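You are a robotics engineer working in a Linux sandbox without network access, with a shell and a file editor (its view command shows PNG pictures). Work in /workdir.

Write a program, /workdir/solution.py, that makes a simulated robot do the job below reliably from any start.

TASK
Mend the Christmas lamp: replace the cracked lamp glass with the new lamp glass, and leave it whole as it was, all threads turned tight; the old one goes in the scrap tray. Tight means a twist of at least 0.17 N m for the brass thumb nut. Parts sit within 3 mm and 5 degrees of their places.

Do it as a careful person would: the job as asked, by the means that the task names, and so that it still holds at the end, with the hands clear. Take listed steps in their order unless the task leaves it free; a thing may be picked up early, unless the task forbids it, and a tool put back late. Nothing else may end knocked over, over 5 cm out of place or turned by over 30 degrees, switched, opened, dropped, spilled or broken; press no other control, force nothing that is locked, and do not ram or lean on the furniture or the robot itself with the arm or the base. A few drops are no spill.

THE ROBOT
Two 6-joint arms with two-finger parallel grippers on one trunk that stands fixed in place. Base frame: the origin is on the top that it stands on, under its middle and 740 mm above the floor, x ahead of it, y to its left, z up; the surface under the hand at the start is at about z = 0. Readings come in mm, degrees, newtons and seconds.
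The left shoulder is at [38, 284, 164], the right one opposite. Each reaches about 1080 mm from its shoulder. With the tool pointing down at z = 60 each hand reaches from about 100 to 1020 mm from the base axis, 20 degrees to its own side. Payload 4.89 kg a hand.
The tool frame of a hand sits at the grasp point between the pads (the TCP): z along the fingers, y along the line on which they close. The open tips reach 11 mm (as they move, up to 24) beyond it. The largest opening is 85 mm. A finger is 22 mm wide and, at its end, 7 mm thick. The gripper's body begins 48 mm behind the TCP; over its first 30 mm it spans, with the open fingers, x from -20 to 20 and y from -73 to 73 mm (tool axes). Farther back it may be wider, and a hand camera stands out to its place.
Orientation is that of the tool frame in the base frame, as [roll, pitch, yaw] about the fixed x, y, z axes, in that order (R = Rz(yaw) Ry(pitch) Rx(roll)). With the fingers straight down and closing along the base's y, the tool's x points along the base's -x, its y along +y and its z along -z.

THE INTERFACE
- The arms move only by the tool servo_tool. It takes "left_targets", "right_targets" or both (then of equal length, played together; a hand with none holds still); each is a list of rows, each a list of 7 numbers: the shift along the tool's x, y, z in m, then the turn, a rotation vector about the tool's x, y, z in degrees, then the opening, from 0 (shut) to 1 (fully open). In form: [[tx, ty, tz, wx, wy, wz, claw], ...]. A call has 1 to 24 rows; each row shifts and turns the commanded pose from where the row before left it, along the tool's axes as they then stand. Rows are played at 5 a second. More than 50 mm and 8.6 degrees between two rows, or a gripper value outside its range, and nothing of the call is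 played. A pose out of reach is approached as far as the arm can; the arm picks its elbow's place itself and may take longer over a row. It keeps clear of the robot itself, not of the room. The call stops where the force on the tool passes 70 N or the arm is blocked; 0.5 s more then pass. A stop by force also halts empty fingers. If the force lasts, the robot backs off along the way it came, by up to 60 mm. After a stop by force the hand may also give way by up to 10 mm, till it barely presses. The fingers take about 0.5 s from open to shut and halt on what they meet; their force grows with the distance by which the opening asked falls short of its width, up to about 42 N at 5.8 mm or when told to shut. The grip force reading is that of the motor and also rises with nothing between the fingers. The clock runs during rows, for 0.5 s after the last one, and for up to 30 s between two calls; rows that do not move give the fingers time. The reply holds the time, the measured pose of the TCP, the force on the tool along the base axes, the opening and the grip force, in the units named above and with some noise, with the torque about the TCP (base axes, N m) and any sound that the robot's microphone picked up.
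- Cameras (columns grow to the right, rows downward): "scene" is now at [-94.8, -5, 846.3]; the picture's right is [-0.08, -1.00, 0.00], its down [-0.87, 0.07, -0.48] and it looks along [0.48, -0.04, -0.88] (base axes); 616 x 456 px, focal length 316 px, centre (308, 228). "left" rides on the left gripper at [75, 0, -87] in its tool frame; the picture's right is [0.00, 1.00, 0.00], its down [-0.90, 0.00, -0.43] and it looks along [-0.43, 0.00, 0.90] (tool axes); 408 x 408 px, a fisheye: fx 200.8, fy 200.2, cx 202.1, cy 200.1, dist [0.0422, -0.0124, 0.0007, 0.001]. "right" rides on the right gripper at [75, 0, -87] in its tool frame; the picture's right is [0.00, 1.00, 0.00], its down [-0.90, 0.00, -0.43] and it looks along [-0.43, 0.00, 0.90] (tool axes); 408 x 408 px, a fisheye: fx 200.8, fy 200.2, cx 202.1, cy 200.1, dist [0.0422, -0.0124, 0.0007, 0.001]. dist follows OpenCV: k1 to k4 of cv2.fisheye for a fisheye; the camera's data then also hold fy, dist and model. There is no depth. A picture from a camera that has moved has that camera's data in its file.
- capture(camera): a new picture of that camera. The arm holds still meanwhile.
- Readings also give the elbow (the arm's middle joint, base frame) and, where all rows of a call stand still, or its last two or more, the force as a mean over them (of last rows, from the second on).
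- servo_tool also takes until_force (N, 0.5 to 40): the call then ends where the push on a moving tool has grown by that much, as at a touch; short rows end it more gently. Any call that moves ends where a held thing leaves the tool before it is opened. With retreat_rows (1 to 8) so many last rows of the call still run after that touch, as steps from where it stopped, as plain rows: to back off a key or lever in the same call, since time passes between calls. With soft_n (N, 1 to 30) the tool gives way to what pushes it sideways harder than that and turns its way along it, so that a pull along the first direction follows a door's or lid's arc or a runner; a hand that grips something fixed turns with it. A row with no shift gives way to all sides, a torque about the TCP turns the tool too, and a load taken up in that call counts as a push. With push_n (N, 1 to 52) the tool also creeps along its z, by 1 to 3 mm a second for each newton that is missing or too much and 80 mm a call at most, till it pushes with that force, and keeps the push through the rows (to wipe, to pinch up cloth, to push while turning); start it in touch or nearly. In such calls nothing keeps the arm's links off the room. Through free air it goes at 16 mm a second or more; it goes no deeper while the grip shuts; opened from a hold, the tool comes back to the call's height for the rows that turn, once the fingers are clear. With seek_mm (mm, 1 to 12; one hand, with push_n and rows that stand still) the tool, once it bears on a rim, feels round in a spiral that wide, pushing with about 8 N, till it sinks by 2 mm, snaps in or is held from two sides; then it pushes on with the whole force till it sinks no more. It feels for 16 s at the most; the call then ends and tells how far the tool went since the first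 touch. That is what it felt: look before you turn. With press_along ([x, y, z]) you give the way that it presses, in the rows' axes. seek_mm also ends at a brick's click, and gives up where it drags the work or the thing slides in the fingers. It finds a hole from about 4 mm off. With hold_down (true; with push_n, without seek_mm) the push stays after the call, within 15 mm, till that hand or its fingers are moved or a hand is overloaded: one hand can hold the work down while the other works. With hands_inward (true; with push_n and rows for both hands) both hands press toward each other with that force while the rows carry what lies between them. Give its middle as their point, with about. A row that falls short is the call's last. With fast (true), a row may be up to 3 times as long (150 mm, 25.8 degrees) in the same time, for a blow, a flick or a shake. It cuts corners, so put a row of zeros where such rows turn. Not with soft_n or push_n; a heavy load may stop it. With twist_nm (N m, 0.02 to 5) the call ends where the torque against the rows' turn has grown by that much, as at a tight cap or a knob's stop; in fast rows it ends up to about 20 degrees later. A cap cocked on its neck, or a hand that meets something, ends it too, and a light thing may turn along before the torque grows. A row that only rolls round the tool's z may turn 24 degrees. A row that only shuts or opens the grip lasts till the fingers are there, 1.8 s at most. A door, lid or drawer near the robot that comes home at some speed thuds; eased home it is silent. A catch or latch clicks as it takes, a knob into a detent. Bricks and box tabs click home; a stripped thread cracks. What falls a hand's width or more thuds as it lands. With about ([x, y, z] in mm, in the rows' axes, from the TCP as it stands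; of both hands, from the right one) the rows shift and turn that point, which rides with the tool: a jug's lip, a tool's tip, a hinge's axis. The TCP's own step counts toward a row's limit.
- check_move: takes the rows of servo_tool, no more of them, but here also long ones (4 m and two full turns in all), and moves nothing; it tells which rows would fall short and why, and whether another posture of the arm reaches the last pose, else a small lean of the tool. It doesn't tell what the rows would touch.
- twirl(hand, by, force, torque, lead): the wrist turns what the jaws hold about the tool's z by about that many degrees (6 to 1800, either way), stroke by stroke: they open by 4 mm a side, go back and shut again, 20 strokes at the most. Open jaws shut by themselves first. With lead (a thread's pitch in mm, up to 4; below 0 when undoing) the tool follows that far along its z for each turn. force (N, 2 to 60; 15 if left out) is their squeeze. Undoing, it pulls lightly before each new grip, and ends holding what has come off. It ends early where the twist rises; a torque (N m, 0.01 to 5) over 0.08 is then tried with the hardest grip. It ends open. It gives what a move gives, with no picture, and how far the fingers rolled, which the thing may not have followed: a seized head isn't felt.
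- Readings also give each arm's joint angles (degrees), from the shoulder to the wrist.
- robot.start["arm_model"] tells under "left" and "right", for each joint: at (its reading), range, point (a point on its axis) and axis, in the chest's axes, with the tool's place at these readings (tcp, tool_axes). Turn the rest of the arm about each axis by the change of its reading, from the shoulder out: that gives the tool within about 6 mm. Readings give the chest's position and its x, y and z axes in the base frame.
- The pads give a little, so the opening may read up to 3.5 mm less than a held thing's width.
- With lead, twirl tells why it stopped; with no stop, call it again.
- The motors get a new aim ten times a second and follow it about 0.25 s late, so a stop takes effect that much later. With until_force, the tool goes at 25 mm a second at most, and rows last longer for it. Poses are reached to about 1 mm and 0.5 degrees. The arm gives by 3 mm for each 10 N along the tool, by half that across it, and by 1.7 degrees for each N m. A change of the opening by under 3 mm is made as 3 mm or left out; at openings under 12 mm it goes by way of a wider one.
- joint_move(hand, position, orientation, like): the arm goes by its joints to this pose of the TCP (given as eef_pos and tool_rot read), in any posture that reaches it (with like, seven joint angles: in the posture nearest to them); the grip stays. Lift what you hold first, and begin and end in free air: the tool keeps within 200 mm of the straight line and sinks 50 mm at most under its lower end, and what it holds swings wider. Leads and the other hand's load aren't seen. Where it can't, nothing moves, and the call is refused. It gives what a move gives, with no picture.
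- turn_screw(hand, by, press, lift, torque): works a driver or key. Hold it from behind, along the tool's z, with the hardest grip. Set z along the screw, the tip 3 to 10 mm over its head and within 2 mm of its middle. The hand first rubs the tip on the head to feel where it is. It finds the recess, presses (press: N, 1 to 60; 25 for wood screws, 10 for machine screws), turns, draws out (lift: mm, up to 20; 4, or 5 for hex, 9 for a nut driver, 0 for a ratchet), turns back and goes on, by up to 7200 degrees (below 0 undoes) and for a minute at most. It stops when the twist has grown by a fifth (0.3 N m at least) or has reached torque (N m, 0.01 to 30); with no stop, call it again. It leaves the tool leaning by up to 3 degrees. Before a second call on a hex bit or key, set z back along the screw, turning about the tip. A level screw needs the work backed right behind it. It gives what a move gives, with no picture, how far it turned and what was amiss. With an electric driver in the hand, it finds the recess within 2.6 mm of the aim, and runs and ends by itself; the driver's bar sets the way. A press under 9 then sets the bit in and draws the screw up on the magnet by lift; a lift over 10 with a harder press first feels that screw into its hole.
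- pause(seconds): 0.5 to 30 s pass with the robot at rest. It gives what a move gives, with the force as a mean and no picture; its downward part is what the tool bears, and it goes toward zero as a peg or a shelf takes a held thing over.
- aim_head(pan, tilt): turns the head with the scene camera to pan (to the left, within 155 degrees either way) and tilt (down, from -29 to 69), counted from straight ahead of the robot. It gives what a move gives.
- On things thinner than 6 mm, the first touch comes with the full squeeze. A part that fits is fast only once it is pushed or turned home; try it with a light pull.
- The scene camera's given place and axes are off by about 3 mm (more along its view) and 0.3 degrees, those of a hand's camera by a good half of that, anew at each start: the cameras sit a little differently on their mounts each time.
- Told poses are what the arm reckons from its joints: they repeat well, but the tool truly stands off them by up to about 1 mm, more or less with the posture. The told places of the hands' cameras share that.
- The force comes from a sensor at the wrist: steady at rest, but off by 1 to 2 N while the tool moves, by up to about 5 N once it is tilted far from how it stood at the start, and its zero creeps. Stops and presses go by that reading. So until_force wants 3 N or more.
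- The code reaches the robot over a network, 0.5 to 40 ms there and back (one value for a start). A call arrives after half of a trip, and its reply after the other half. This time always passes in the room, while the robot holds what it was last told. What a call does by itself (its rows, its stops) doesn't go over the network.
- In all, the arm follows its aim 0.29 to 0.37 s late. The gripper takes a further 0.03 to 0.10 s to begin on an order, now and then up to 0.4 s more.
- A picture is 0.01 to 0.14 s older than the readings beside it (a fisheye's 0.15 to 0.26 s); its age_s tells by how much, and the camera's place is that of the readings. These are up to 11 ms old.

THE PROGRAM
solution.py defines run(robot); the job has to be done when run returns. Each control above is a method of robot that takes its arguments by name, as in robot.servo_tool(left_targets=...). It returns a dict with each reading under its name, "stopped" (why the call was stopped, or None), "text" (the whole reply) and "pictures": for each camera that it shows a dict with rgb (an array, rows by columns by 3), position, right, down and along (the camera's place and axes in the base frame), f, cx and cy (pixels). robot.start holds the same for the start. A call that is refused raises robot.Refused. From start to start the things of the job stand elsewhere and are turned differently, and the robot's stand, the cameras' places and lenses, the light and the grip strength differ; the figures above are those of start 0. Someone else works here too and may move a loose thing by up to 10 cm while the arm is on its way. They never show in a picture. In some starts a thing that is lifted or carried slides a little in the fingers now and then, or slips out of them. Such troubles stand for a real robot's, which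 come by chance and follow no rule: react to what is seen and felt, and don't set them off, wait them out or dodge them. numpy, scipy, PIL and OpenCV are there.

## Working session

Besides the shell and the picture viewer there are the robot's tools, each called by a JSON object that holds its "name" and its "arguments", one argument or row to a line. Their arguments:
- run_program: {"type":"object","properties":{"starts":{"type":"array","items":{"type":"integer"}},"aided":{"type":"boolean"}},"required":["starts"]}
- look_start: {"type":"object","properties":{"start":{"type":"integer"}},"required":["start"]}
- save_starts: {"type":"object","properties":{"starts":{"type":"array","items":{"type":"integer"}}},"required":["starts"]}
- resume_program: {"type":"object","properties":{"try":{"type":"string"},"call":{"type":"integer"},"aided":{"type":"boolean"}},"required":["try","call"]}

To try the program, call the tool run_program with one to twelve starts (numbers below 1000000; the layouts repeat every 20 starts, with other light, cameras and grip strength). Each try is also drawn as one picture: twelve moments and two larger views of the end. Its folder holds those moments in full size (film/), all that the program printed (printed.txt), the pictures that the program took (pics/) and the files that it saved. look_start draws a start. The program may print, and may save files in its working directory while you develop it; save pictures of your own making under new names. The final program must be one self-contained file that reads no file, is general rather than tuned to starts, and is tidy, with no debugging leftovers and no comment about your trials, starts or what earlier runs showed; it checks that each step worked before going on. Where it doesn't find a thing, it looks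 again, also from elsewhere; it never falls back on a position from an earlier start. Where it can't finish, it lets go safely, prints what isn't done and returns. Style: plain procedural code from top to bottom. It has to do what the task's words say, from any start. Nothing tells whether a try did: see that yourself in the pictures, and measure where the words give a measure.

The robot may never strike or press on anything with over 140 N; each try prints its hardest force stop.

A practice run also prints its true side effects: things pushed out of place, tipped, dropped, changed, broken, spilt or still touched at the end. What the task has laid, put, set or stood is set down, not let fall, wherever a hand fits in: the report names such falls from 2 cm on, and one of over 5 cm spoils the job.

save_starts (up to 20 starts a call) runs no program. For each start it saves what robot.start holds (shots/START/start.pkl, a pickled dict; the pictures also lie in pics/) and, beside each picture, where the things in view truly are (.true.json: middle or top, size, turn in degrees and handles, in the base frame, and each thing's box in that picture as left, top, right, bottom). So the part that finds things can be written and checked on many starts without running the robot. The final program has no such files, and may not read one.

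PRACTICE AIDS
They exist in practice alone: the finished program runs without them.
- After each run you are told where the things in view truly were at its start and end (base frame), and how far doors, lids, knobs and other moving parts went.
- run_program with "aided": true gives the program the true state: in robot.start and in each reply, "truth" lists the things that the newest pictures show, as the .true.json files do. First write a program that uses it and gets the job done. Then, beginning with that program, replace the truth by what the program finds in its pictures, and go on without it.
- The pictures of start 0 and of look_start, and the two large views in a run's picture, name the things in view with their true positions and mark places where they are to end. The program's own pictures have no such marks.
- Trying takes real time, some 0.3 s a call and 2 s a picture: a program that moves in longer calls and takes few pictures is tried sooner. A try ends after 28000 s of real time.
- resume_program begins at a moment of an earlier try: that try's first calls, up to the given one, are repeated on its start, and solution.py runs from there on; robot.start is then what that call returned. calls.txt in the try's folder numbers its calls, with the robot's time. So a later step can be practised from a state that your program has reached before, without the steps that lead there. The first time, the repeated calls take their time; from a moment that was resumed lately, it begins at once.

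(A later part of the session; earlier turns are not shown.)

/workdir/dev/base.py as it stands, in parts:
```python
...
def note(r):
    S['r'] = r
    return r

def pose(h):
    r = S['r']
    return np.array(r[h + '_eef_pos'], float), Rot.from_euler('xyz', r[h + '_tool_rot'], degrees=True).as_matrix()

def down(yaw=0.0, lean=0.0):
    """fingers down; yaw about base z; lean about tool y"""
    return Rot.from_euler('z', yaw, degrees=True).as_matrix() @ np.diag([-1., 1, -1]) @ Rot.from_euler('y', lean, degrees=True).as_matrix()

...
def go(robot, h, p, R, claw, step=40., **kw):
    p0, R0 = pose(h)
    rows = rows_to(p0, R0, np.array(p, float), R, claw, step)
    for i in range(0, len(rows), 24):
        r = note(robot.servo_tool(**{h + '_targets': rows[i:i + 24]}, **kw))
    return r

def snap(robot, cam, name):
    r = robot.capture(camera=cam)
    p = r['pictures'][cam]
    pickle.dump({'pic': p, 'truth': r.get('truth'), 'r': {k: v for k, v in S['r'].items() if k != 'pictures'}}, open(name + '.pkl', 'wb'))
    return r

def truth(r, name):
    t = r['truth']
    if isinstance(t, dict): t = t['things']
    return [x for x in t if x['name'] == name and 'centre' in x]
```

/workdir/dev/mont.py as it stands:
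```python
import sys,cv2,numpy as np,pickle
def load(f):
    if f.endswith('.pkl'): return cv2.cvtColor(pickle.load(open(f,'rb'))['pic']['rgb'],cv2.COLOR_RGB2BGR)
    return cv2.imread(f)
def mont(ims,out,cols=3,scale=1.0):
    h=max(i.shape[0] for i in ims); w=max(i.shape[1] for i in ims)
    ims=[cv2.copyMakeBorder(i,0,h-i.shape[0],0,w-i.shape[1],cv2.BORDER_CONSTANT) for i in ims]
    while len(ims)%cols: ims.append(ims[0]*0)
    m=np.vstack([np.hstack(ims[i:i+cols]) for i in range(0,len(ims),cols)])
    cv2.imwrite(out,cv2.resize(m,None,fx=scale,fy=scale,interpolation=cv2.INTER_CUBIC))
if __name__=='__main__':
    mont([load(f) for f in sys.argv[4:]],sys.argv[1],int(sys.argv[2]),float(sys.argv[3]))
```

View /workdir/pics/v1.png

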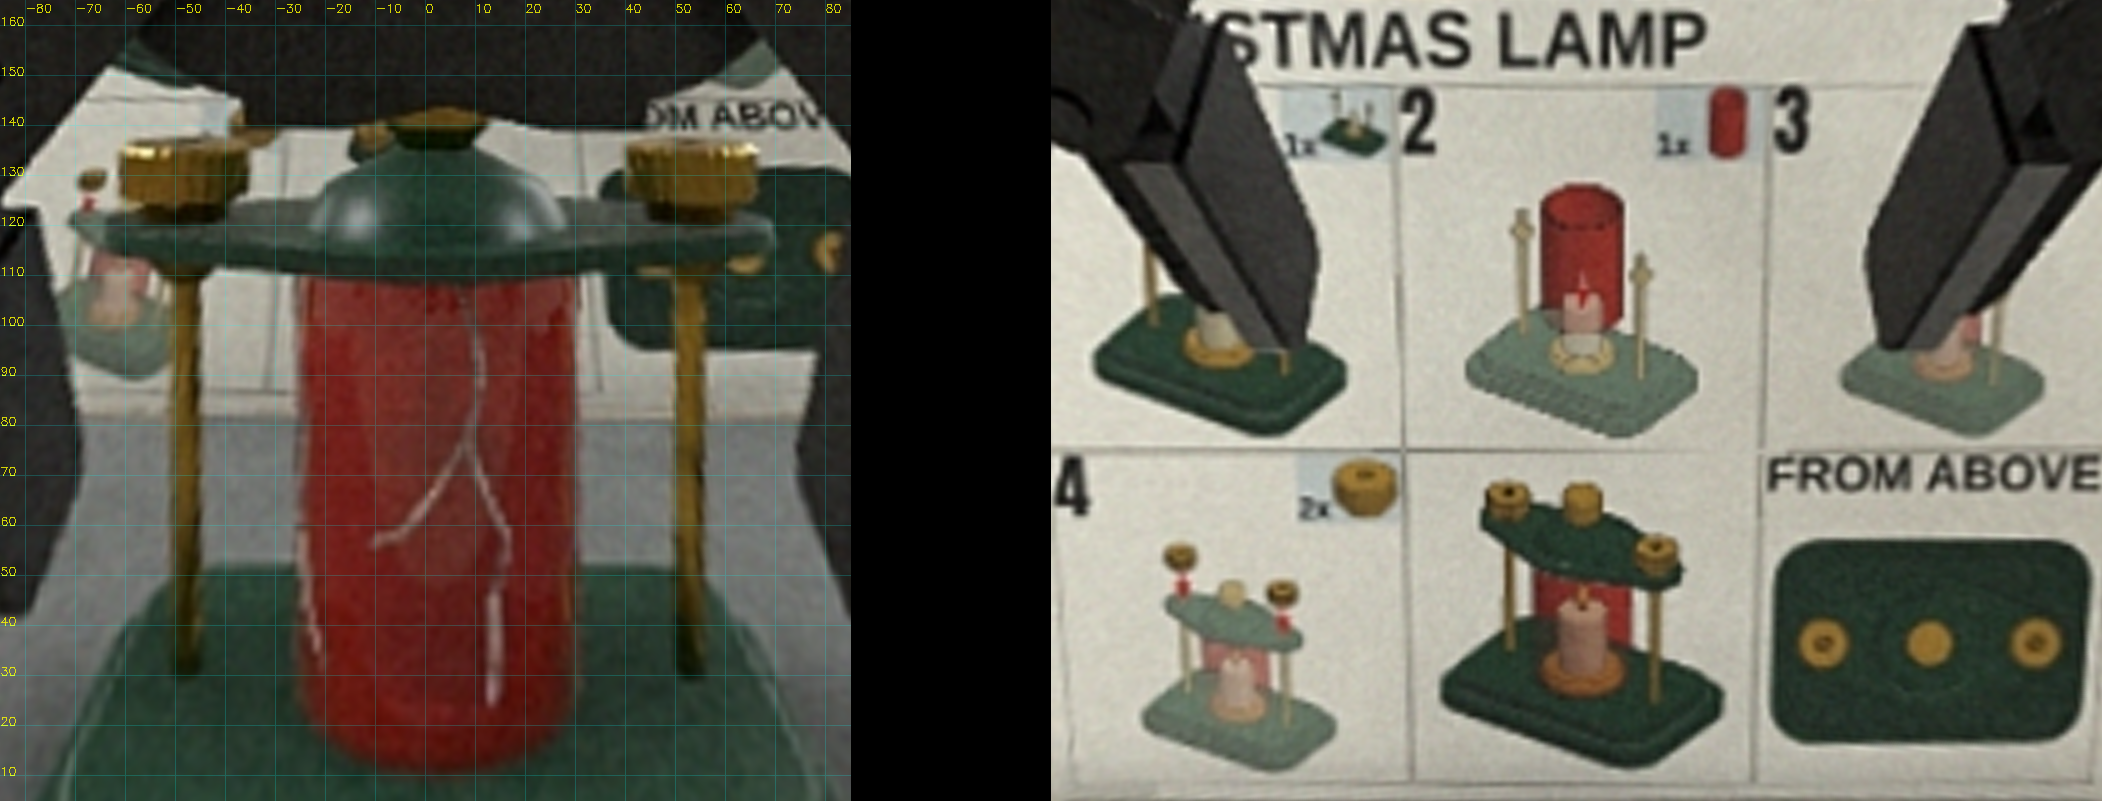

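```bash
cd /workdir; cat >> dev/base.py <<'EOF'

def brief(r, h='right', tag=''):
    keep = [l for l in r['text'].split('\n') if not l.startswith(('left', 'right', 'chest', 'head'))]
    print(tag, '|', ' '.join(keep), '| p', r.get(h + '_eef_pos'), 'r', r.get(h + '_tool_rot'), 'F', r.get(h + '_force'), 'T', r.get(h + '_wrist_torque'), 'o', r.get(h + '_opening'), 'g', r.get(h + '_grasp_force'), 'st', r['stopped'])

def tr(robot, cam='right', name=None, which=('brass', 'roof', 'foot')):
    r = snap(robot, cam, name) if name else robot.capture(camera=cam)
    for t in r['truth']:
        if 'centre' in t and any(w in t['name'] for w in which):
            print('    T', t['name'], t['centre'], t['yaw'], t['tilt'], t['foot_top_z'], {k: v for k, v in t.items() if k not in ('name', 'centre', 'yaw', 'tilt', 'foot_top_z', 'size')})

def still(robot, h, claw, n=1, **kw):
    return note(robot.servo_tool(**{h + '_targets': [[0, 0, 0, 0, 0, 0, claw]] * n}, **kw))
EOF
cat dev/base.py > solution.py; cat >> solution.py <<'EOF'

def run(robot):
    note(robot.start)
    L = np.array(truth(robot.start, 'lamp roof')[0]['centre'])
    h = 'right'
    go(robot, h, [380, -250, 340], down(), 1)
    N = np.array([L[0], L[1] - 50, 0])
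    r = go(robot, h, N + [0, 0, 200], down(90), .45); brief(r, h, 'go')
    for i in range(3):
        brief(still(robot, h, .45), h, 'still')
    for i in range(3):
        brief(go(robot, h, N + [0, 0, 200], down(90), .45), h, 'corr')
    # left hand as a side viewer
    go(robot, 'left', [380, 250, 340], down(), 1)
    r = go(robot, h, N + [0, 0, 147], down(90), .45); brief(r, h, 'down')
    for i in range(2):
        brief(go(robot, h, N + [0, 0, 147], down(90), .45), h, 'corr')
    tr(robot, h, 'b0')
    r = note(robot.twirl(hand=h, by=-180, lead=-1, force=25, torque=0.6)); brief(r, h, 'twirl'); print(r.keys())
    tr(robot, h, 'b1')
    r = note(robot.twirl(hand=h, by=-360, lead=-1)); brief(r, h, 'twirl')
    tr(robot, h, 'b2')
    r = note(robot.twirl(hand=h, by=-720, lead=-1)); brief(r, h, 'twirl')
    tr(robot, h, 'b3')
EOF
```

```text
(no output)
```

{"name": "run_program", "arguments": {
  "starts": [0],
  "aided": true
}}

```text
start 0: the program ran to its end; ended at 134 s after 19 calls; force stops 0; side effects: none; picture: runs/003_start0/film.png
truly, at the start (base frame, mm): new lamp glass middle [347.0, 238.0, 52.0], turned -175.0 degrees; lamp roof middle [315.0, -20.0, 135.0], turned -90.0 degrees; brass thumb nut middle [315.0, 30.0, 128.0], turned -90.0 degrees; brass thumb nut middle [315.0, -70.0, 128.0], turned -90.0 degrees; cracked lamp glass middle [315.0, -20.0, 74.0], turned -90.0 degrees; scrap tray top [375.0, -240.0, 13.0], turned -90.0 degrees; scrap tray middle [375.0, -240.0, 19.0], turned -90.0 degrees; lamp leaflet middle [610.0, -20.0, 133.0], turned -90.0 degrees; lamp foot middle [315.0, -20.0, 70.0], turned -90.0 degrees; grey project board middle [345.0, -20.0, 5.0], turned -90.0 degrees
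truly, at the end (base frame, mm): new lamp glass middle [347.0, 238.0, 52.0], turned -175.0 degrees; lamp roof middle [315.0, -20.0, 136.0], turned -90.0 degrees; brass thumb nut middle [315.0, 29.0, 128.0], turned -90.0 degrees; brass thumb nut middle [314.0, -71.0, 132.0], turned 87.0 degrees; cracked lamp glass middle [315.0, -21.0, 74.0], turned -90.0 degrees; scrap tray top [375.0, -240.0, 13.0], turned -90.0 degrees; lamp foot middle [315.0, -21.0, 70.0], turned -90.0 degrees; grey project board middle [345.0, -20.0, 5.0], turned -90.0 degrees; scrap tray middle [375.0, -240.0, 19.0], turned -90.0 degrees; lamp leaflet middle [610.0, -20.0, 133.0], turned -90.0 degrees
79.9, -0.3, -90.1] F [0.0, -0.3, -1.0] T [0.05, -0.01, -0.01] o 38.5 g 0.2 st None
down | clock: 12.7 | p [314.7, -69.9, 147.0] r [180.0, 0.1, -90.1] F [-0.4, -0.6, -0.9] T [0.07, -0.07, -0.04] o 38.5 g 0.1 st None
corr | clock: 13.6 | p [315.5, -70.0, 147.1] r [180.0, 0.1, -90.1] F [-0.7, -0.4, -1.0] T [0.07, -0.1, -0.03] o 38.5 g 0.1 st None
corr | clock: 14.6 | p [314.7, -69.9, 147.0] r [180.0, 0.1, -90.1] F [-0.6, -0.4, -1.2] T [0.06, -0.08, -0.01] o 38.5 g 0.2 st None
    T lamp roof [315.0, -20.0, 135.0] -90.0 0 [116.0, 155.0] {}
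    T brass thumb nut [315.0, 30.0, 128.0] -90.0 0 [121.0, 136.0] {}
    T brass thumb nut [315.0, -70.0, 128.0] -90.0 0 [121.0, 136.0] {}
    T lamp foot [315.0, -20.0, 70.0] -90.0 0 [9.0, 131.0] {}
twirl | clock: 36.0 fingers rolled: -180.0 strokes: 3 | p [314.6, -70.0, 147.8] r [-179.7, -0.4, -90.0] F [-0.2, 0.3, -0.6] T [-0.04, -0.04, -0.03] o 36.7 g 0.1 st None
dict_keys(['stopped', 'text', 'clock', 'left_eef_pos', 'left_tool_rot', 'left_force', 'left_mean force', 'left_wrist_torque', 'left_opening', 'left_grasp_force', 'left_joint angles', 'left_elbow', 'right_eef_pos', 'right_tool_rot', 'right_force', 'right_mean force', 'right_wrist_torque', 'right_opening', 'right_grasp_force', 'right_joint angles', 'right_elbow', 'chest position', 'chest axes', 'head pan, tilt', 'fingers rolled', 'strokes', 'truth', 'pictures'])
    T lamp roof [315.0, -20.0, 136.0] -90.0 0 [116.0, 155.0] {}
    T brass thumb nut [315.0, 30.0, 128.0] -90.0 0 [121.0, 136.0] {}
    T brass thumb nut [315.0, -70.0, 129.0] 90.0 0 [121.0, 136.0] {}
    T lamp foot [315.0, -20.0, 70.0] -90.0 0 [9.0, 131.0] {}
twirl | clock: 70.3 fingers rolled: -360.0 strokes: 4 | p [314.2, -69.7, 148.7] r [-179.1, -0.5, -90.3] F [-0.2, 0.4, -0.6] T [-0.06, -0.04, -0.01] o 37.4 g 0.1 st None
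    T lamp roof [315.0, -20.0, 136.0] -90.0 0 [116.0, 155.0] {}
    T brass thumb nut [315.0, 30.0, 128.0] -90.0 0 [121.0, 136.0] {}
    T brass thumb nut [314.0, -70.0, 130.0] 89.0 0 [122.0, 137.0] {}
    T lamp foot [315.0, -20.0, 70.0] -90.0 0 [9.0, 131.0] {}
twirl | clock: 134.3 fingers rolled: -720.0 strokes: 6 | p [313.4, -69.9, 150.2] r [-179.0, -0.5, -90.4] F [0.0, -0.1, 0.0] T [0.0, 0.03, -0.02] o 37.4 g 0.0 st None
    T lamp roof [315.0, -20.0, 136.0] -90.0 0 [116.0, 155.0] {}
    T brass thumb nut [315.0, 29.0, 128.0] -90.0 0 [121.0, 136.0] {}
    T brass thumb nut [314.0, -71.0, 132.0] 87.0 0 [124.0, 139.0] {}
    T lamp foot [315.0, -21.0, 70.0] -90.0 0 [9.0, 131.0] {}
```

```bash
cd /workdir; head -12 runs/003_start0/printed.txt; R=runs/003_start0; python3 dev/mont.py pics/v1.png 2 1.5 $R/b0.pkl $R/b3.pkl $R/film/05*.png $R/film/08*.png; ls $R/film
```

```text
go | clock: 4.6 | p [314.5, -70.0, 199.9] r [-179.9, -0.4, -90.0] F [-0.1, -0.1, -0.3] T [0.04, -0.03, -0.01] o 38.5 g 0.0 st None
still | clock: 5.5 | p [314.5, -70.0, 199.8] r [-179.9, -0.3, -90.1] F [-0.1, -0.2, -0.1] T [0.06, -0.03, -0.01] o 38.5 g 0.2 st None
still | clock: 6.5 | p [314.5, -70.0, 199.8] r [-179.9, -0.3, -90.1] F [-0.3, -0.1, -0.3] T [0.04, -0.04, 0.0] o 38.5 g 0.0 st None
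still | clock: 7.4 | p [314.5, -70.0, 199.8] r [-179.9, -0.3, -90.1] F [-0.2, -0.4, -0.2] T [0.07, -0.05, -0.01] o 38.5 g 0.1 st None
corr | clock: 8.3 | p [315.7, -70.5, 199.9] r [179.6, 0.3, -90.1] F [-0.3, 0.0, -0.2] T [0.0, -0.07, 0.0] o 38.5 g 0.1 st None
corr | clock: 9.2 | p [314.2, -69.3, 199.7] r [-179.9, 0.2, -89.6] F [0.1, -0.5, -0.1] T [0.07, 0.0, -0.02] o 38.5 g 0.1 st None
corr | clock: 10.1 | p [315.3, -70.5, 200.6] r [-179.9, -0.3, -90.1] F [0.0, -0.3, -1.0] T [0.05, -0.01, -0.01] o 38.5 g 0.2 st None
down | clock: 12.7 | p [314.7, -69.9, 147.0] r [180.0, 0.1, -90.1] F [-0.4, -0.6, -0.9] T [0.07, -0.07, -0.04] o 38.5 g 0.1 st None
corr | clock: 13.6 | p [315.5, -70.0, 147.1] r [180.0, 0.1, -90.1] F [-0.7, -0.4, -1.0] T [0.07, -0.1, -0.03] o 38.5 g 0.1 st None
corr | clock: 14.6 | p [314.7, -69.9, 147.0] r [180.0, 0.1, -90.1] F [-0.6, -0.4, -1.2] T [0.06, -0.08, -0.01] o 38.5 g 0.2 st None
    T lamp roof [315.0, -20.0, 135.0] -90.0 0 [116.0, 155.0] {}
    T brass thumb nut [315.0, 30.0, 128.0] -90.0 0 [121.0, 136.0] {}
00_0s.png
01_6s.png
02_6s.png
03_12s.png
04_12s.png
05_36s.png
06_36s.png
07_70s.png
08_70s.png
09_134s.png
10_134s.png
11_134s.png
```

View /workdir/pics/v1.png

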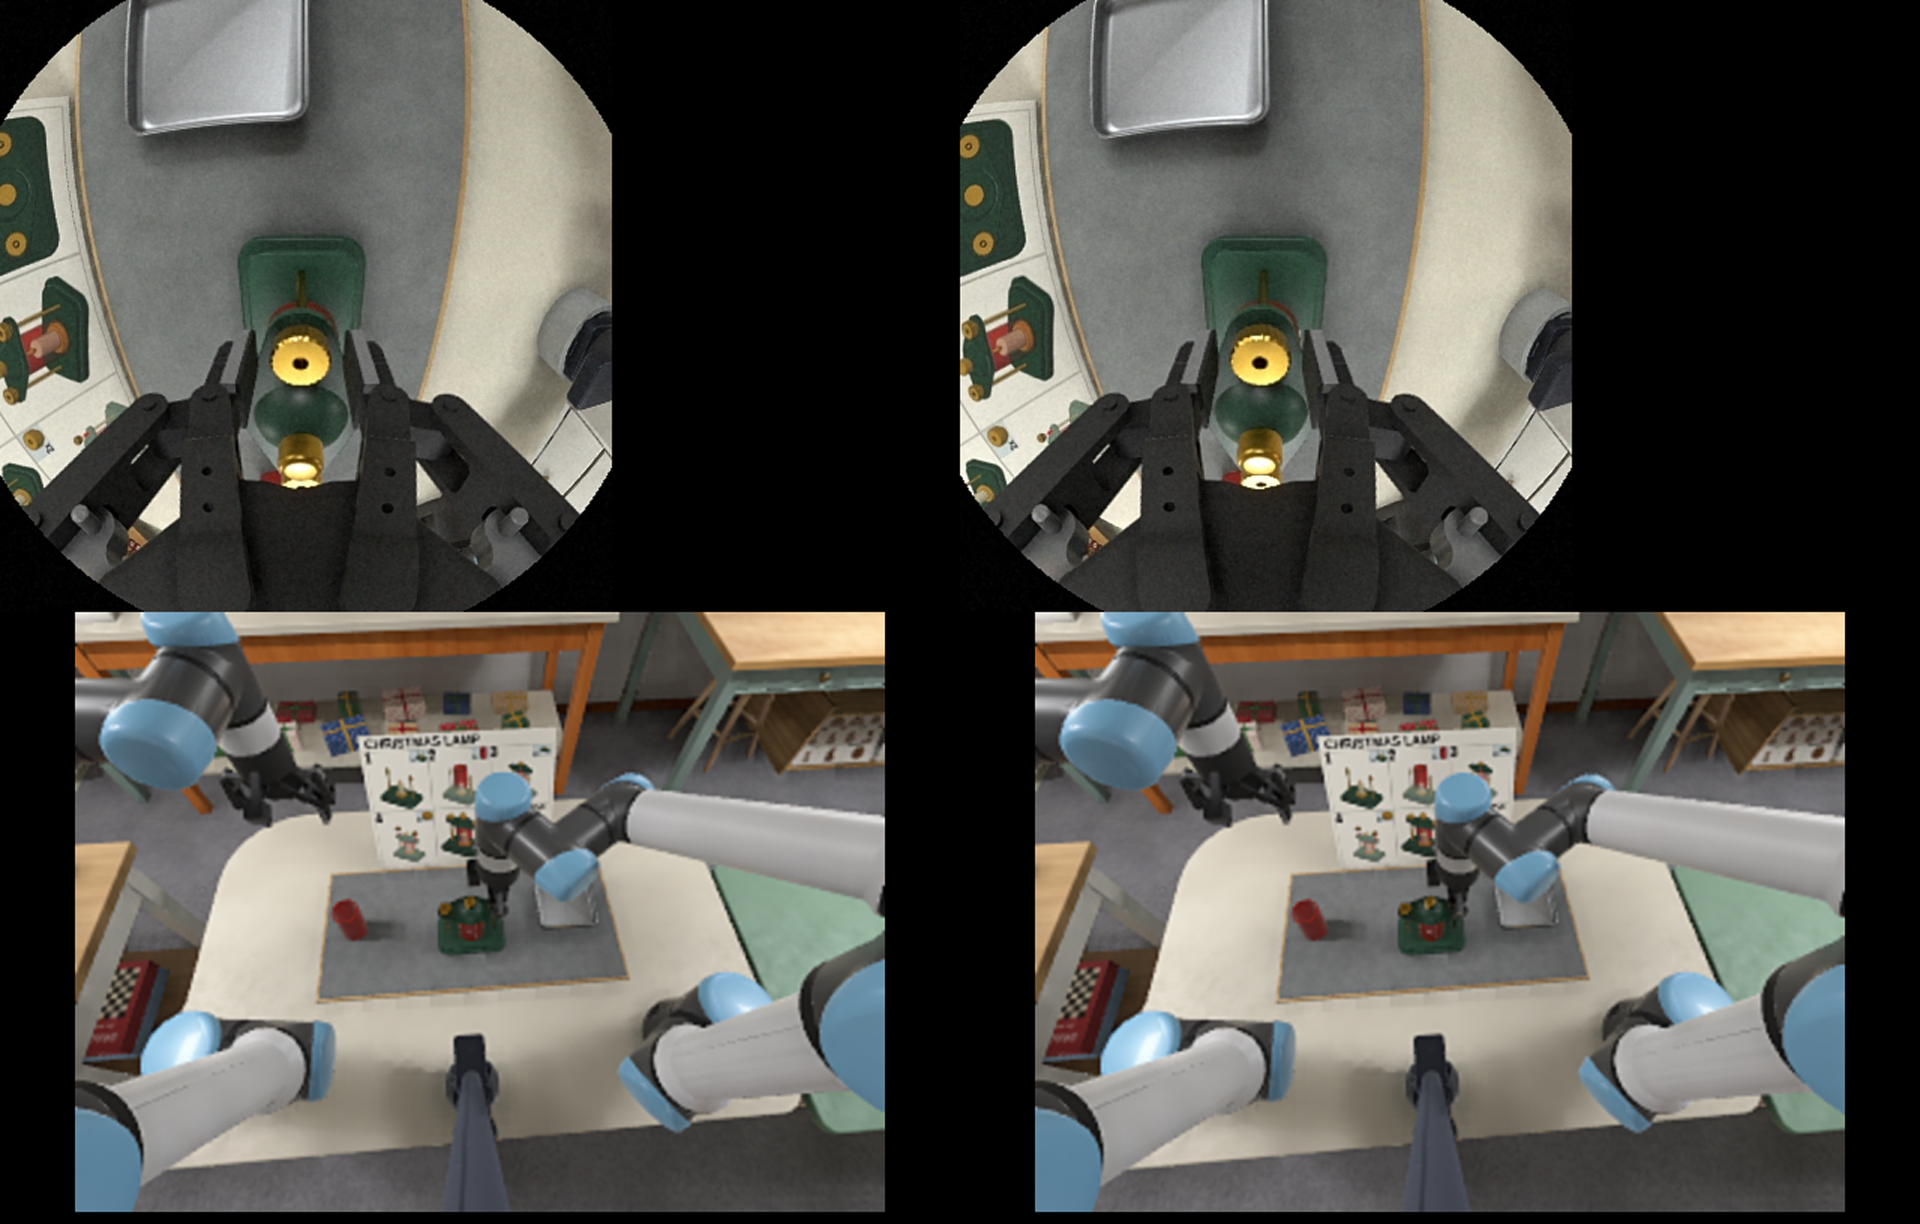

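```bash
cd /workdir; cat runs/003_start0/calls.txt | tail -3; cat dev/base.py > solution.py; cat >> solution.py <<'EOF'

def run(robot):
    import time
    h = 'right'
    note(robot.pause(seconds=0.5))
    for i in range(9):
        t0 = time.time()
        r = note(robot.twirl(hand=h, by=-360, lead=-1)); brief(r, h, 'twirl'); print('real', time.time() - t0)
        tr(robot, h, 'c%d' % i)
        if r[h + '_opening'] < 28: break
    p, R = pose(h)
    r = go(robot, h, p + [0, 0, 25], R, r[h + '_opening'] / 85 - .04); brief(r, h, 'up')
    tr(robot, h, 'd0')
EOF
```

```text
17 70.3 s capture
18 134.3 s twirl
19 134.3 s capture
```

{"name": "resume_program", "arguments": {
  "try": "003_start0",
  "call": 19,
  "aided": true
}}

```text
start 0: the program ran to its end; ended at 542 s after 21 calls; force stops 0; side effects: none; picture: runs/004_start0/film.png
truly, at the start (base frame, mm): new lamp glass middle [347.0, 238.0, 52.0], turned -175.0 degrees; lamp roof middle [315.0, -20.0, 135.0], turned -90.0 degrees; brass thumb nut middle [315.0, 30.0, 128.0], turned -90.0 degrees; brass thumb nut middle [315.0, -70.0, 128.0], turned -90.0 degrees; cracked lamp glass middle [315.0, -20.0, 74.0], turned -90.0 degrees; scrap tray top [375.0, -240.0, 13.0], turned -90.0 degrees; scrap tray middle [375.0, -240.0, 19.0], turned -90.0 degrees; lamp leaflet middle [610.0, -20.0, 133.0], turned -90.0 degrees; lamp foot middle [315.0, -20.0, 70.0], turned -90.0 degrees; grey project board middle [345.0, -20.0, 5.0], turned -90.0 degrees
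truly, at the end (base frame, mm): new lamp glass middle [347.0, 238.0, 52.0], turned -175.0 degrees; lamp roof middle [314.0, -21.0, 136.0], turned -90.0 degrees; brass thumb nut middle [314.0, 29.0, 128.0], turned -90.0 degrees; brass thumb nut middle [314.0, -71.0, 134.0], turned -6.0 degrees; cracked lamp glass middle [314.0, -21.0, 74.0], turned -90.0 degrees; scrap tray top [375.0, -240.0, 13.0], turned -90.0 degrees; lamp foot middle [314.0, -21.0, 70.0], turned -90.0 degrees; grey project board middle [345.0, -20.0, 5.0], turned -90.0 degrees; scrap tray middle [375.0, -240.0, 19.0], turned -90.0 degrees; lamp leaflet middle [610.0, -20.0, 133.0], turned -90.0 degrees
3.85909390449524
    T lamp roof [314.0, -21.0, 136.0] -91.0 0 [116.0, 155.0] {}
    T brass thumb nut [315.0, 29.0, 128.0] -91.0 0 [121.0, 136.0] {}
    T brass thumb nut [313.0, -71.0, 134.0] 50.0 0 [127.0, 142.0] {}
    T lamp foot [314.0, -21.0, 70.0] -91.0 0 [9.0, 131.0] {}
twirl | clock: 386.4 fingers rolled: -360.0 strokes: 4 | p [312.7, -69.9, 157.3] r [-178.5, -2.0, -74.0] F [-0.3, 0.0, -1.0] T [-0.02, -0.06, -0.01] o 37.4 g 0.0 st None
real 97.48572254180908
    T lamp roof [314.0, -21.0, 136.0] -90.0 0 [116.0, 155.0] {}
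    T brass thumb nut [314.0, 29.0, 128.0] -90.0 0 [121.0, 136.0] {}
    T brass thumb nut [314.0, -71.0, 134.0] 50.0 0 [127.0, 142.0] {}
    T lamp foot [314.0, -21.0, 70.0] -90.0 0 [9.0, 131.0] {}
twirl | clock: 431.4 fingers rolled: -360.0 strokes: 4 | p [312.7, -70.5, 158.6] r [-178.0, -2.1, -76.2] F [-0.7, -0.5, -1.1] T [0.03, -0.13, -0.03] o 37.4 g 0.1 st None
real 100.84842705726624
    T lamp roof [314.0, -21.0, 136.0] -90.0 0 [116.0, 155.0] {}
    T brass thumb nut [314.0, 29.0, 128.0] -90.0 0 [121.0, 136.0] {}
    T brass thumb nut [314.0, -71.0, 134.0] 50.0 0 [127.0, 142.0] {}
    T lamp foot [314.0, -21.0, 70.0] -90.0 0 [9.0, 131.0] {}
twirl | clock: 477.3 fingers rolled: -360.0 strokes: 4 | p [312.3, -70.4, 160.7] r [-178.0, -2.1, -77.8] F [-0.7, -0.3, -0.6] T [0.04, -0.09, -0.02] o 37.1 g 0.1 st None
real 98.829749584198
    T lamp roof [314.0, -21.0, 136.0] -90.0 0 [116.0, 155.0] {}
    T brass thumb nut [314.0, 29.0, 128.0] -90.0 0 [121.0, 136.0] {}
    T brass thumb nut [314.0, -71.0, 134.0] 148.0 0 [127.0, 142.0] {}
    T lamp foot [314.0, -21.0, 70.0] -90.0 0 [9.0, 131.0] {}
twirl | clock: 541.4 fingers rolled: -328.0 strokes: 8 | p [312.6, -70.7, 162.6] r [-177.5, -2.0, -92.2] F [-0.3, 0.3, 0.4] T [-0.08, -0.05, -0.02] o 36.7 g 0.0 st None
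real 131.88139081001282
    T lamp roof [314.0, -21.0, 136.0] -90.0 0 [116.0, 155.0] {}
    T brass thumb nut [314.0, 29.0, 128.0] -90.0 0 [121.0, 136.0] {}
    T brass thumb nut [314.0, -71.0, 134.0] -6.0 0 [127.0, 142.0] {}
    T lamp foot [314.0, -21.0, 70.0] -90.0 0 [9.0, 131.0] {}
up | clock: 542.4 | p [312.6, -70.8, 187.8] r [-177.5, -2.0, -92.2] F [-0.1, 0.2, -0.9] T [-0.04, -0.01, -0.04] o 33.5 g 0.1 st None
    T lamp roof [314.0, -21.0, 136.0] -90.0 0 [116.0, 155.0] {}
    T brass thumb nut [314.0, 29.0, 128.0] -90.0 0 [121.0, 136.0] {}
    T brass thumb nut [314.0, -71.0, 134.0] -6.0 0 [127.0, 142.0] {}
    T lamp foot [314.0, -21.0, 70.0] -90.0 0 [9.0, 131.0] {}
```

```bash
cd /workdir; grep -v "foot\|roof\| 29.0, 128" runs/004_start0/printed.txt; R=runs/004_start0; python3 dev/mont.py pics/v1.png 3 1.3 $R/c0.pkl $R/c2.pkl $R/c3.pkl $R/c5.pkl $R/c8.pkl $R/d0.pkl
```

```text
twirl | clock: 170.7 fingers rolled: -360.0 strokes: 4 | p [313.1, -70.1, 151.4] r [-178.9, -0.4, -90.6] F [-0.2, -0.6, 0.3] T [0.09, -0.03, 0.01] o 37.4 g 0.1 st None
real 76.39331316947937
    T brass thumb nut [314.0, -71.0, 133.0] 84.0 0 [125.0, 140.0] {}
twirl | clock: 207.2 fingers rolled: -360.0 strokes: 4 | p [313.1, -70.2, 152.4] r [-178.6, -0.6, -90.9] F [-0.3, -0.6, 0.1] T [0.07, -0.05, -0.01] o 37.1 g 0.0 st None
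real 78.00154113769531
    T brass thumb nut [314.0, -71.0, 134.0] 81.0 0 [126.0, 141.0] {}
twirl | clock: 254.1 fingers rolled: -360.0 strokes: 6 | p [312.7, -70.8, 154.0] r [-178.5, -1.6, -84.4] F [-0.3, -0.8, -0.1] T [0.08, -0.05, -0.01] o 36.4 g 0.1 st None
real 108.66670775413513
    T brass thumb nut [314.0, -71.0, 134.0] 60.0 0 [127.0, 142.0] {}
twirl | clock: 300.6 fingers rolled: -360.0 strokes: 6 | p [312.1, -70.1, 156.0] r [-179.2, -2.5, -68.7] F [-0.3, -0.6, -1.0] T [0.06, -0.03, 0.02] o 37.4 g 0.1 st None
real 94.7435302734375
    T brass thumb nut [313.0, -71.0, 134.0] 47.0 0 [127.0, 142.0] {}
twirl | clock: 343.2 fingers rolled: -360.0 strokes: 4 | p [312.1, -70.1, 156.4] r [-178.8, -2.5, -70.9] F [0.0, 0.0, 0.3] T [0.02, -0.02, 0.0] o 37.4 g 0.1 st None
real 83.85909390449524
    T brass thumb nut [313.0, -71.0, 134.0] 50.0 0 [127.0, 142.0] {}
twirl | clock: 386.4 fingers rolled: -360.0 strokes: 4 | p [312.7, -69.9, 157.3] r [-178.5, -2.0, -74.0] F [-0.3, 0.0, -1.0] T [-0.02, -0.06, -0.01] o 37.4 g 0.0 st None
real 97.48572254180908
    T brass thumb nut [314.0, -71.0, 134.0] 50.0 0 [127.0, 142.0] {}
twirl | clock: 431.4 fingers rolled: -360.0 strokes: 4 | p [312.7, -70.5, 158.6] r [-178.0, -2.1, -76.2] F [-0.7, -0.5, -1.1] T [0.03, -0.13, -0.03] o 37.4 g 0.1 st None
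real 100.84842705726624
    T brass thumb nut [314.0, -71.0, 134.0] 50.0 0 [127.0, 142.0] {}
twirl | clock: 477.3 fingers rolled: -360.0 strokes: 4 | p [312.3, -70.4, 160.7] r [-178.0, -2.1, -77.8] F [-0.7, -0.3, -0.6] T [0.04, -0.09, -0.02] o 37.1 g 0.1 st None
real 98.829749584198
    T brass thumb nut [314.0, -71.0, 134.0] 148.0 0 [127.0, 142.0] {}
twirl | clock: 541.4 fingers rolled: -328.0 strokes: 8 | p [312.6, -70.7, 162.6] r [-177.5, -2.0, -92.2] F [-0.3, 0.3, 0.4] T [-0.08, -0.05, -0.02] o 36.7 g 0.0 st None
real 131.88139081001282
    T brass thumb nut [314.0, -71.0, 134.0] -6.0 0 [127.0, 142.0] {}
up | clock: 542.4 | p [312.6, -70.8, 187.8] r [-177.5, -2.0, -92.2] F [-0.1, 0.2, -0.9] T [-0.04, -0.01, -0.04] o 33.5 g 0.1 st None
    T brass thumb nut [314.0, -71.0, 134.0] -6.0 0 [127.0, 142.0] {}
```

View /workdir/pics/v1.png

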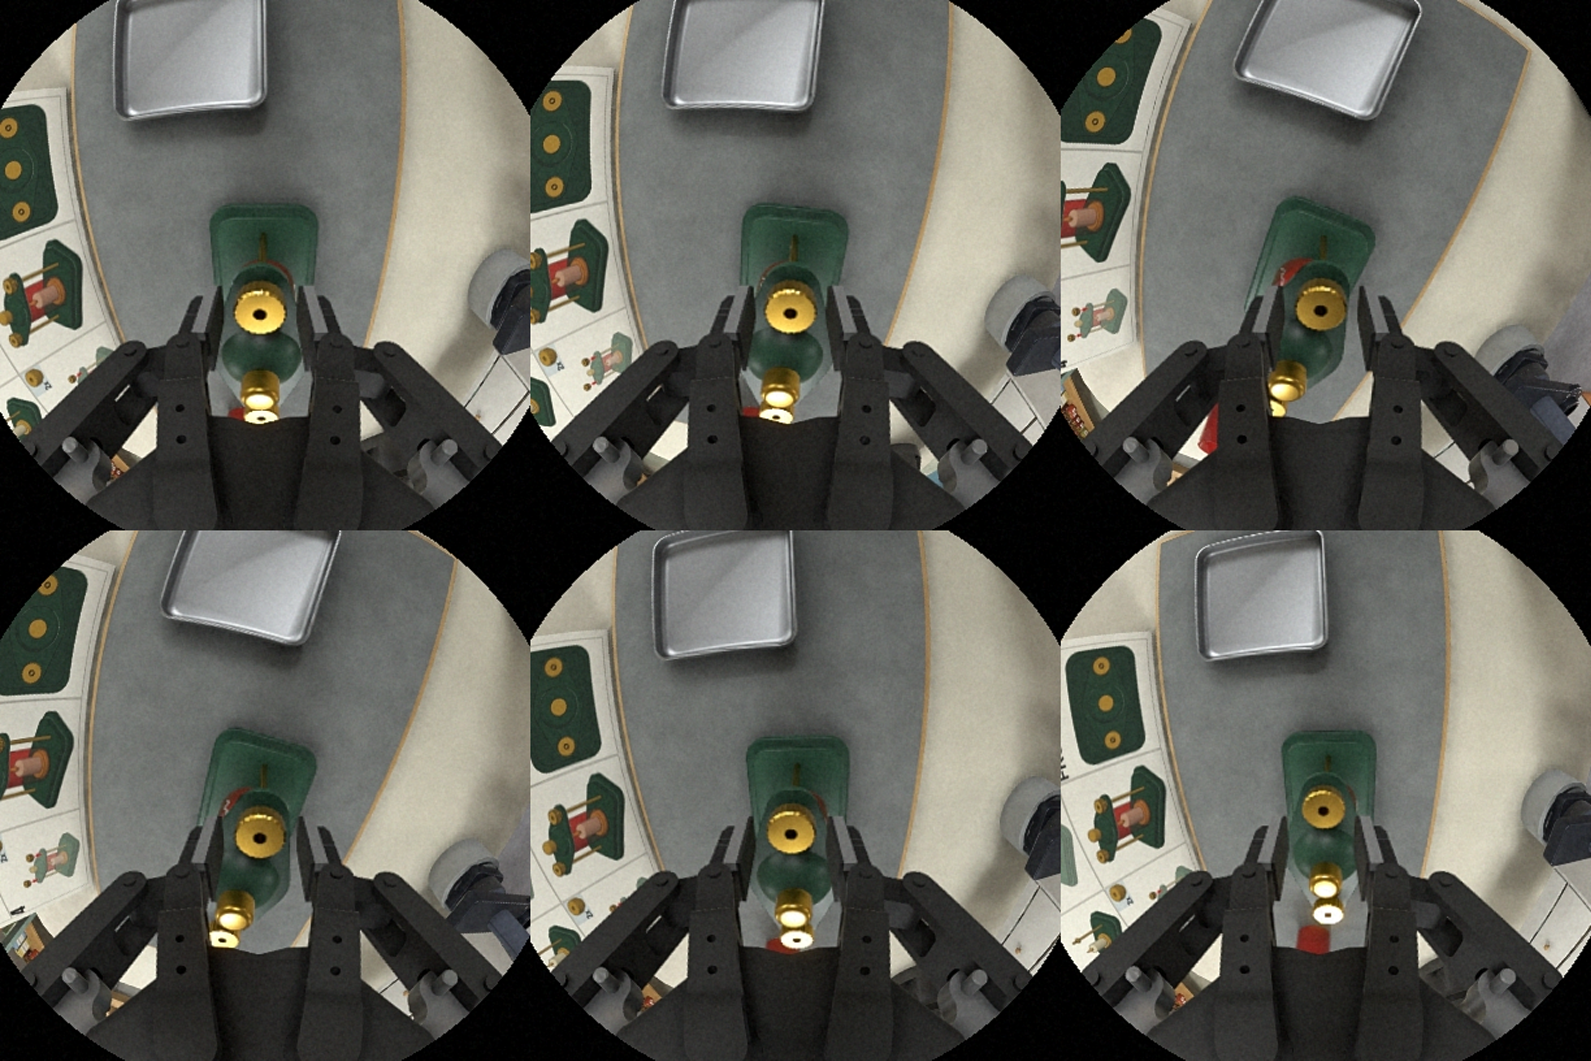

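```bash
cd /workdir; cat dev/base.py > solution.py; cat >> solution.py <<'EOF'

def run(robot):
    import time
    note(robot.start)
    h = 'right'
    go(robot, h, [380, -250, 340], down(), 1)
    r = go(robot, h, [315, -70, 220], down(90), .45); brief(r, h, 'go')
    t0 = time.time()
    def step(row, n=1, tag=''):
        r = note(robot.servo_tool(right_targets=[row + [.45]] * n))
        print(tag, row, r['clock'], r['right_eef_pos'], r['right_tool_rot'], r['right_joint angles'])
    for i in range(6): step([0, .0002, 0, 0, 0, 0])
    for i in range(6): step([0, -.0002, 0, 0, 0, 0])
    for i in range(3):
        step([0, .001, 0, 0, 0, 0]); step([0, -.001, 0, 0, 0, 0])
    for i in range(3):
        step([0, 0, .005, 0, 0, 0]); step([0, 0, -.005, 0, 0, 0])
    for i in range(4): step([0, 0, .001, 0, 0, 0])
    for i in range(2):
        step([0, 0, 0, 0, 0, 24], 3); step([0, 0, 0, 0, 0, -24], 3)
    print('real', time.time() - t0)
    for row in ([0, 0, .0001, 0, 0, 24], [0, 0, .001, 0, 0, -24], [0.0005, 0, .0001, 0, 0, 24]):
        try: step(row)
        except robot.Refused as e: print('refused', row, e)
    try:
        r = note(robot.servo_tool(right_targets=[[0, 0, 0, 0, 0, -60, .45]], fast=True)); brief(r)
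    except robot.Refused as e: print('refused', e)
    t0 = time.time()
    robot.capture(camera='right'); print('real pic', time.time() - t0)
EOF
```

```text
(no output)
```

{"name": "run_program", "arguments": {
  "starts": [0,1]
}}

```text
start 0: the program ran to its end; ended at 38 s after 39 calls; force stops 0; side effects: none; picture: runs/005_start0/film.png
truly, at the start (base frame, mm): new lamp glass middle [347.0, 238.0, 52.0], turned -175.0 degrees; lamp roof middle [315.0, -20.0, 135.0], turned -90.0 degrees; brass thumb nut middle [315.0, 30.0, 128.0], turned -90.0 degrees; brass thumb nut middle [315.0, -70.0, 128.0], turned -90.0 degrees; cracked lamp glass middle [315.0, -20.0, 74.0], turned -90.0 degrees; scrap tray top [375.0, -240.0, 13.0], turned -90.0 degrees; scrap tray middle [375.0, -240.0, 19.0], turned -90.0 degrees; lamp leaflet middle [610.0, -20.0, 133.0], turned -90.0 degrees; lamp foot middle [315.0, -20.0, 70.0], turned -90.0 degrees; grey project board middle [345.0, -20.0, 5.0], turned -90.0 degrees
truly, at the end (base frame, mm): new lamp glass middle [347.0, 238.0, 52.0], turned -175.0 degrees; lamp roof middle [315.0, -20.0, 135.0], turned -90.0 degrees; brass thumb nut middle [315.0, 30.0, 128.0], turned -90.0 degrees; brass thumb nut middle [315.0, -70.0, 128.0], turned -90.0 degrees; cracked lamp glass middle [315.0, -20.0, 74.0], turned -90.0 degrees; scrap tray top [375.0, -240.0, 13.0], turned -90.0 degrees; lamp foot middle [315.0, -20.0, 70.0], turned -90.0 degrees; grey project board middle [345.0, -20.0, 5.0], turned -90.0 degrees; scrap tray middle [375.0, -240.0, 19.0], turned -90.0 degrees; lamp leaflet middle [610.0, -20.0, 133.0], turned -90.0 degrees
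.4, 108.2, 90.2, -54.2]
 [0, -0.001, 0, 0, 0, 0] 19.2 [314.6, -70.2, 219.5] [-180.0, -0.2, -89.8] [36.0, -8.2, 0.0, 116.4, 108.2, 90.2, -54.2]
 [0, 0.001, 0, 0, 0, 0] 20.1 [314.6, -70.2, 219.5] [-180.0, -0.2, -89.8] [36.0, -8.2, 0.0, 116.5, 108.2, 90.2, -54.2]
 [0, -0.001, 0, 0, 0, 0] 21.0 [314.6, -70.2, 219.5] [-180.0, -0.2, -89.8] [36.0, -8.2, 0.0, 116.4, 108.2, 90.2, -54.2]
 [0, 0, 0.005, 0, 0, 0] 21.9 [314.3, -70.1, 215.1] [-179.9, -0.1, -89.8] [36.0, -8.0, 0.0, 117.0, 109.0, 90.2, -54.2]
 [0, 0, -0.005, 0, 0, 0] 22.9 [314.5, -70.1, 220.1] [-180.0, -0.2, -89.8] [36.0, -8.2, 0.0, 116.4, 108.1, 90.1, -54.2]
 [0, 0, 0.005, 0, 0, 0] 23.8 [314.4, -70.1, 215.0] [-179.9, -0.1, -89.8] [36.0, -7.9, 0.0, 117.0, 109.0, 90.2, -54.2]
 [0, 0, -0.005, 0, 0, 0] 24.7 [314.5, -70.3, 219.9] [-180.0, -0.2, -89.8] [36.0, -8.2, 0.0, 116.4, 108.1, 90.1, -54.2]
 [0, 0, 0.005, 0, 0, 0] 25.6 [314.3, -70.1, 214.9] [-179.9, -0.1, -89.8] [36.0, -7.9, 0.0, 117.0, 109.0, 90.2, -54.2]
 [0, 0, -0.005, 0, 0, 0] 26.5 [314.3, -70.2, 219.9] [-180.0, -0.2, -89.8] [36.0, -8.2, 0.0, 116.4, 108.2, 90.1, -54.2]
 [0, 0, 0.001, 0, 0, 0] 27.4 [314.3, -70.1, 218.9] [-180.0, -0.2, -89.8] [36.0, -8.2, 0.0, 116.5, 108.3, 90.2, -54.2]
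 [0, 0, 0.001, 0, 0, 0] 28.3 [314.5, -70.2, 217.9] [-179.9, -0.1, -89.8] [36.0, -8.1, 0.0, 116.7, 108.5, 90.2, -54.2]
 [0, 0, 0.001, 0, 0, 0] 29.2 [314.6, -70.2, 216.9] [-179.9, -0.1, -89.8] [36.0, -8.1, 0.0, 116.8, 108.7, 90.2, -54.2]
 [0, 0, 0.001, 0, 0, 0] 30.2 [314.4, -70.2, 215.8] [-179.9, -0.1, -89.8] [36.0, -8.0, 0.0, 116.9, 108.8, 90.2, -54.2]
 [0, 0, 0, 0, 0, 24] 31.5 [314.3, -70.2, 215.7] [-179.9, -0.2, -162.2] [36.0, -7.9, 0.0, 116.8, 108.6, 90.1, 18.2]
 [0, 0, 0, 0, 0, -24] 32.8 [314.3, -70.2, 216.3] [180.0, -0.1, -90.1] [36.0, -8.0, 0.0, 116.9, 108.8, 90.1, -53.9]
 [0, 0, 0, 0, 0, 24] 34.1 [314.3, -70.2, 216.3] [-179.8, -0.2, -162.0] [36.0, -8.0, 0.0, 116.7, 108.6, 90.1, 18.0]
 [0, 0, 0, 0, 0, -24] 35.4 [314.4, -70.2, 216.2] [-179.9, -0.1, -90.1] [36.0, -8.1, 0.0, 116.9, 108.8, 90.1, -53.9]
real 26.786845445632935
 [0, 0, 0.0001, 0, 0, 24] 36.3 [314.3, -70.2, 216.2] [-179.9, -0.1, -113.9] [36.0, -8.0, 0.0, 116.9, 108.8, 90.1, -30.1]
 [0, 0, 0.001, 0, 0, -24] 37.2 [314.5, -70.3, 215.0] [-179.9, 0.0, -90.2] [36.0, -8.0, 0.0, 117.0, 109.1, 90.1, -53.9]
 [0.0005, 0, 0.0001, 0, 0, 24] 38.1 [314.4, -70.9, 215.1] [-179.9, -0.1, -114.0] [35.9, -8.1, 0.0, 117.1, 109.0, 90.1, -30.1]
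refused row 1 steps farther than a row can; nothing moved
real pic 0.7907276153564453

start 1: the program ran to its end; ended at 38 s after 39 calls; force stops 0; side effects: none; picture: runs/005_start1/film.png
truly, at the start (base frame, mm): new lamp glass middle [261.0, 211.0, 52.0], turned -145.0 degrees; lamp roof middle [265.0, 30.0, 135.0], turned -90.0 degrees; brass thumb nut middle [265.0, 80.0, 128.0], turned -90.0 degrees; brass thumb nut middle [265.0, -20.0, 128.0], turned -90.0 degrees; cracked lamp glass middle [265.0, 30.0, 74.0], turned -90.0 degrees; scrap tray top [325.0, -190.0, 13.0], turned -90.0 degrees; lamp leaflet middle [560.0, 30.0, 133.0], turned -90.0 degrees; scrap tray middle [325.0, -190.0, 19.0], turned -90.0 degrees; lamp foot middle [265.0, 30.0, 70.0], turned -90.0 degrees; grey project board middle [295.0, 30.0, 5.0], turned -90.0 degrees
truly, at the end (base frame, mm): new lamp glass middle [261.0, 211.0, 52.0], turned -145.0 degrees; lamp roof middle [265.0, 30.0, 135.0], turned -90.0 degrees; brass thumb nut middle [265.0, 80.0, 128.0], turned -90.0 degrees; brass thumb nut middle [265.0, -20.0, 128.0], turned -90.0 degrees; cracked lamp glass middle [265.0, 30.0, 74.0], turned -90.0 degrees; scrap tray top [325.0, -190.0, 13.0], turned -90.0 degrees; lamp foot middle [265.0, 30.0, 70.0], turned -90.0 degrees; scrap tray middle [325.0, -190.0, 19.0], turned -90.0 degrees; grey project board middle [295.0, 30.0, 5.0], turned -90.0 degrees; lamp leaflet middle [560.0, 30.0, 133.0], turned -90.0 degrees
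.1, 0.0, 116.3, 107.9, 90.0, -54.2]
 [0, -0.001, 0, 0, 0, 0] 19.2 [314.9, -71.0, 219.7] [179.8, -0.2, -90.0] [35.8, -8.1, 0.0, 116.3, 107.9, 90.0, -54.2]
 [0, 0.001, 0, 0, 0, 0] 20.1 [314.9, -71.0, 219.7] [179.8, -0.2, -90.0] [35.8, -8.1, 0.0, 116.3, 107.9, 90.0, -54.2]
 [0, -0.001, 0, 0, 0, 0] 21.0 [314.9, -71.0, 219.7] [179.8, -0.2, -90.0] [35.8, -8.1, 0.0, 116.3, 107.9, 90.0, -54.2]
 [0, 0, 0.005, 0, 0, 0] 21.9 [314.9, -70.8, 214.8] [179.8, -0.2, -90.0] [35.8, -7.9, 0.0, 116.9, 108.7, 90.0, -54.2]
 [0, 0, -0.005, 0, 0, 0] 22.8 [314.9, -70.8, 219.8] [179.8, -0.2, -90.0] [35.8, -8.1, 0.0, 116.3, 107.9, 90.0, -54.2]
 [0, 0, 0.005, 0, 0, 0] 23.7 [315.1, -70.8, 214.6] [179.8, -0.2, -90.0] [35.8, -7.9, 0.0, 116.9, 108.7, 90.0, -54.2]
 [0, 0, -0.005, 0, 0, 0] 24.6 [314.9, -70.8, 219.7] [179.8, -0.2, -90.0] [35.8, -8.1, 0.0, 116.3, 107.9, 90.0, -54.2]
 [0, 0, 0.005, 0, 0, 0] 25.5 [315.0, -70.8, 214.7] [179.8, -0.2, -90.0] [35.8, -7.9, 0.0, 116.9, 108.7, 90.0, -54.2]
 [0, 0, -0.005, 0, 0, 0] 26.4 [314.9, -71.0, 219.7] [179.8, -0.2, -90.0] [35.8, -8.1, 0.0, 116.4, 107.9, 90.0, -54.2]
 [0, 0, 0.001, 0, 0, 0] 27.3 [314.8, -70.9, 218.5] [179.8, -0.2, -90.0] [35.8, -8.1, 0.0, 116.5, 108.1, 90.0, -54.2]
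 [0, 0, 0.001, 0, 0, 0] 28.2 [314.9, -70.8, 217.5] [179.8, -0.2, -90.0] [35.8, -8.0, 0.0, 116.6, 108.3, 90.0, -54.2]
 [0, 0, 0.001, 0, 0, 0] 29.1 [314.8, -71.1, 216.5] [179.8, -0.2, -90.0] [35.8, -8.0, 0.0, 116.7, 108.4, 90.0, -54.2]
 [0, 0, 0.001, 0, 0, 0] 30.0 [315.1, -70.8, 215.3] [179.8, -0.2, -90.0] [35.8, -7.9, 0.0, 116.8, 108.6, 90.0, -54.2]
 [0, 0, 0, 0, 0, 24] 31.3 [315.0, -70.8, 215.2] [-179.8, -0.3, -162.1] [35.9, -7.9, 0.0, 116.8, 108.6, 90.1, 18.0]
 [0, 0, 0, 0, 0, -24] 32.7 [315.1, -70.7, 215.1] [-179.9, -0.3, -90.0] [36.0, -8.0, 0.0, 116.9, 108.9, 90.3, -54.0]
 [0, 0, 0, 0, 0, 24] 34.1 [315.1, -70.7, 215.0] [-179.8, -0.2, -162.1] [35.9, -7.9, 0.0, 116.8, 108.6, 90.1, 18.0]
 [0, 0, 0, 0, 0, -24] 35.5 [315.2, -70.7, 215.0] [-179.9, -0.2, -90.0] [36.0, -8.0, 0.0, 117.0, 108.9, 90.3, -54.0]
real 26.61434555053711
 [0, 0, 0.0001, 0, 0, 24] 36.4 [315.2, -70.7, 215.0] [-179.9, -0.2, -114.0] [35.9, -7.9, 0.0, 116.9, 108.9, 90.2, -30.1]
 [0, 0, 0.001, 0, 0, -24] 37.3 [315.2, -70.9, 214.0] [-179.9, -0.2, -90.1] [35.9, -7.9, 0.0, 117.1, 109.1, 90.2, -54.0]
 [0.0005, 0, 0.0001, 0, 0, 24] 38.2 [315.4, -71.9, 213.9] [-179.9, -0.2, -113.9] [35.8, -8.0, 0.0, 117.2, 109.1, 90.2, -30.2]
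refused row 1 steps farther than a row can; nothing moved
real pic 0.7489199638366699
```

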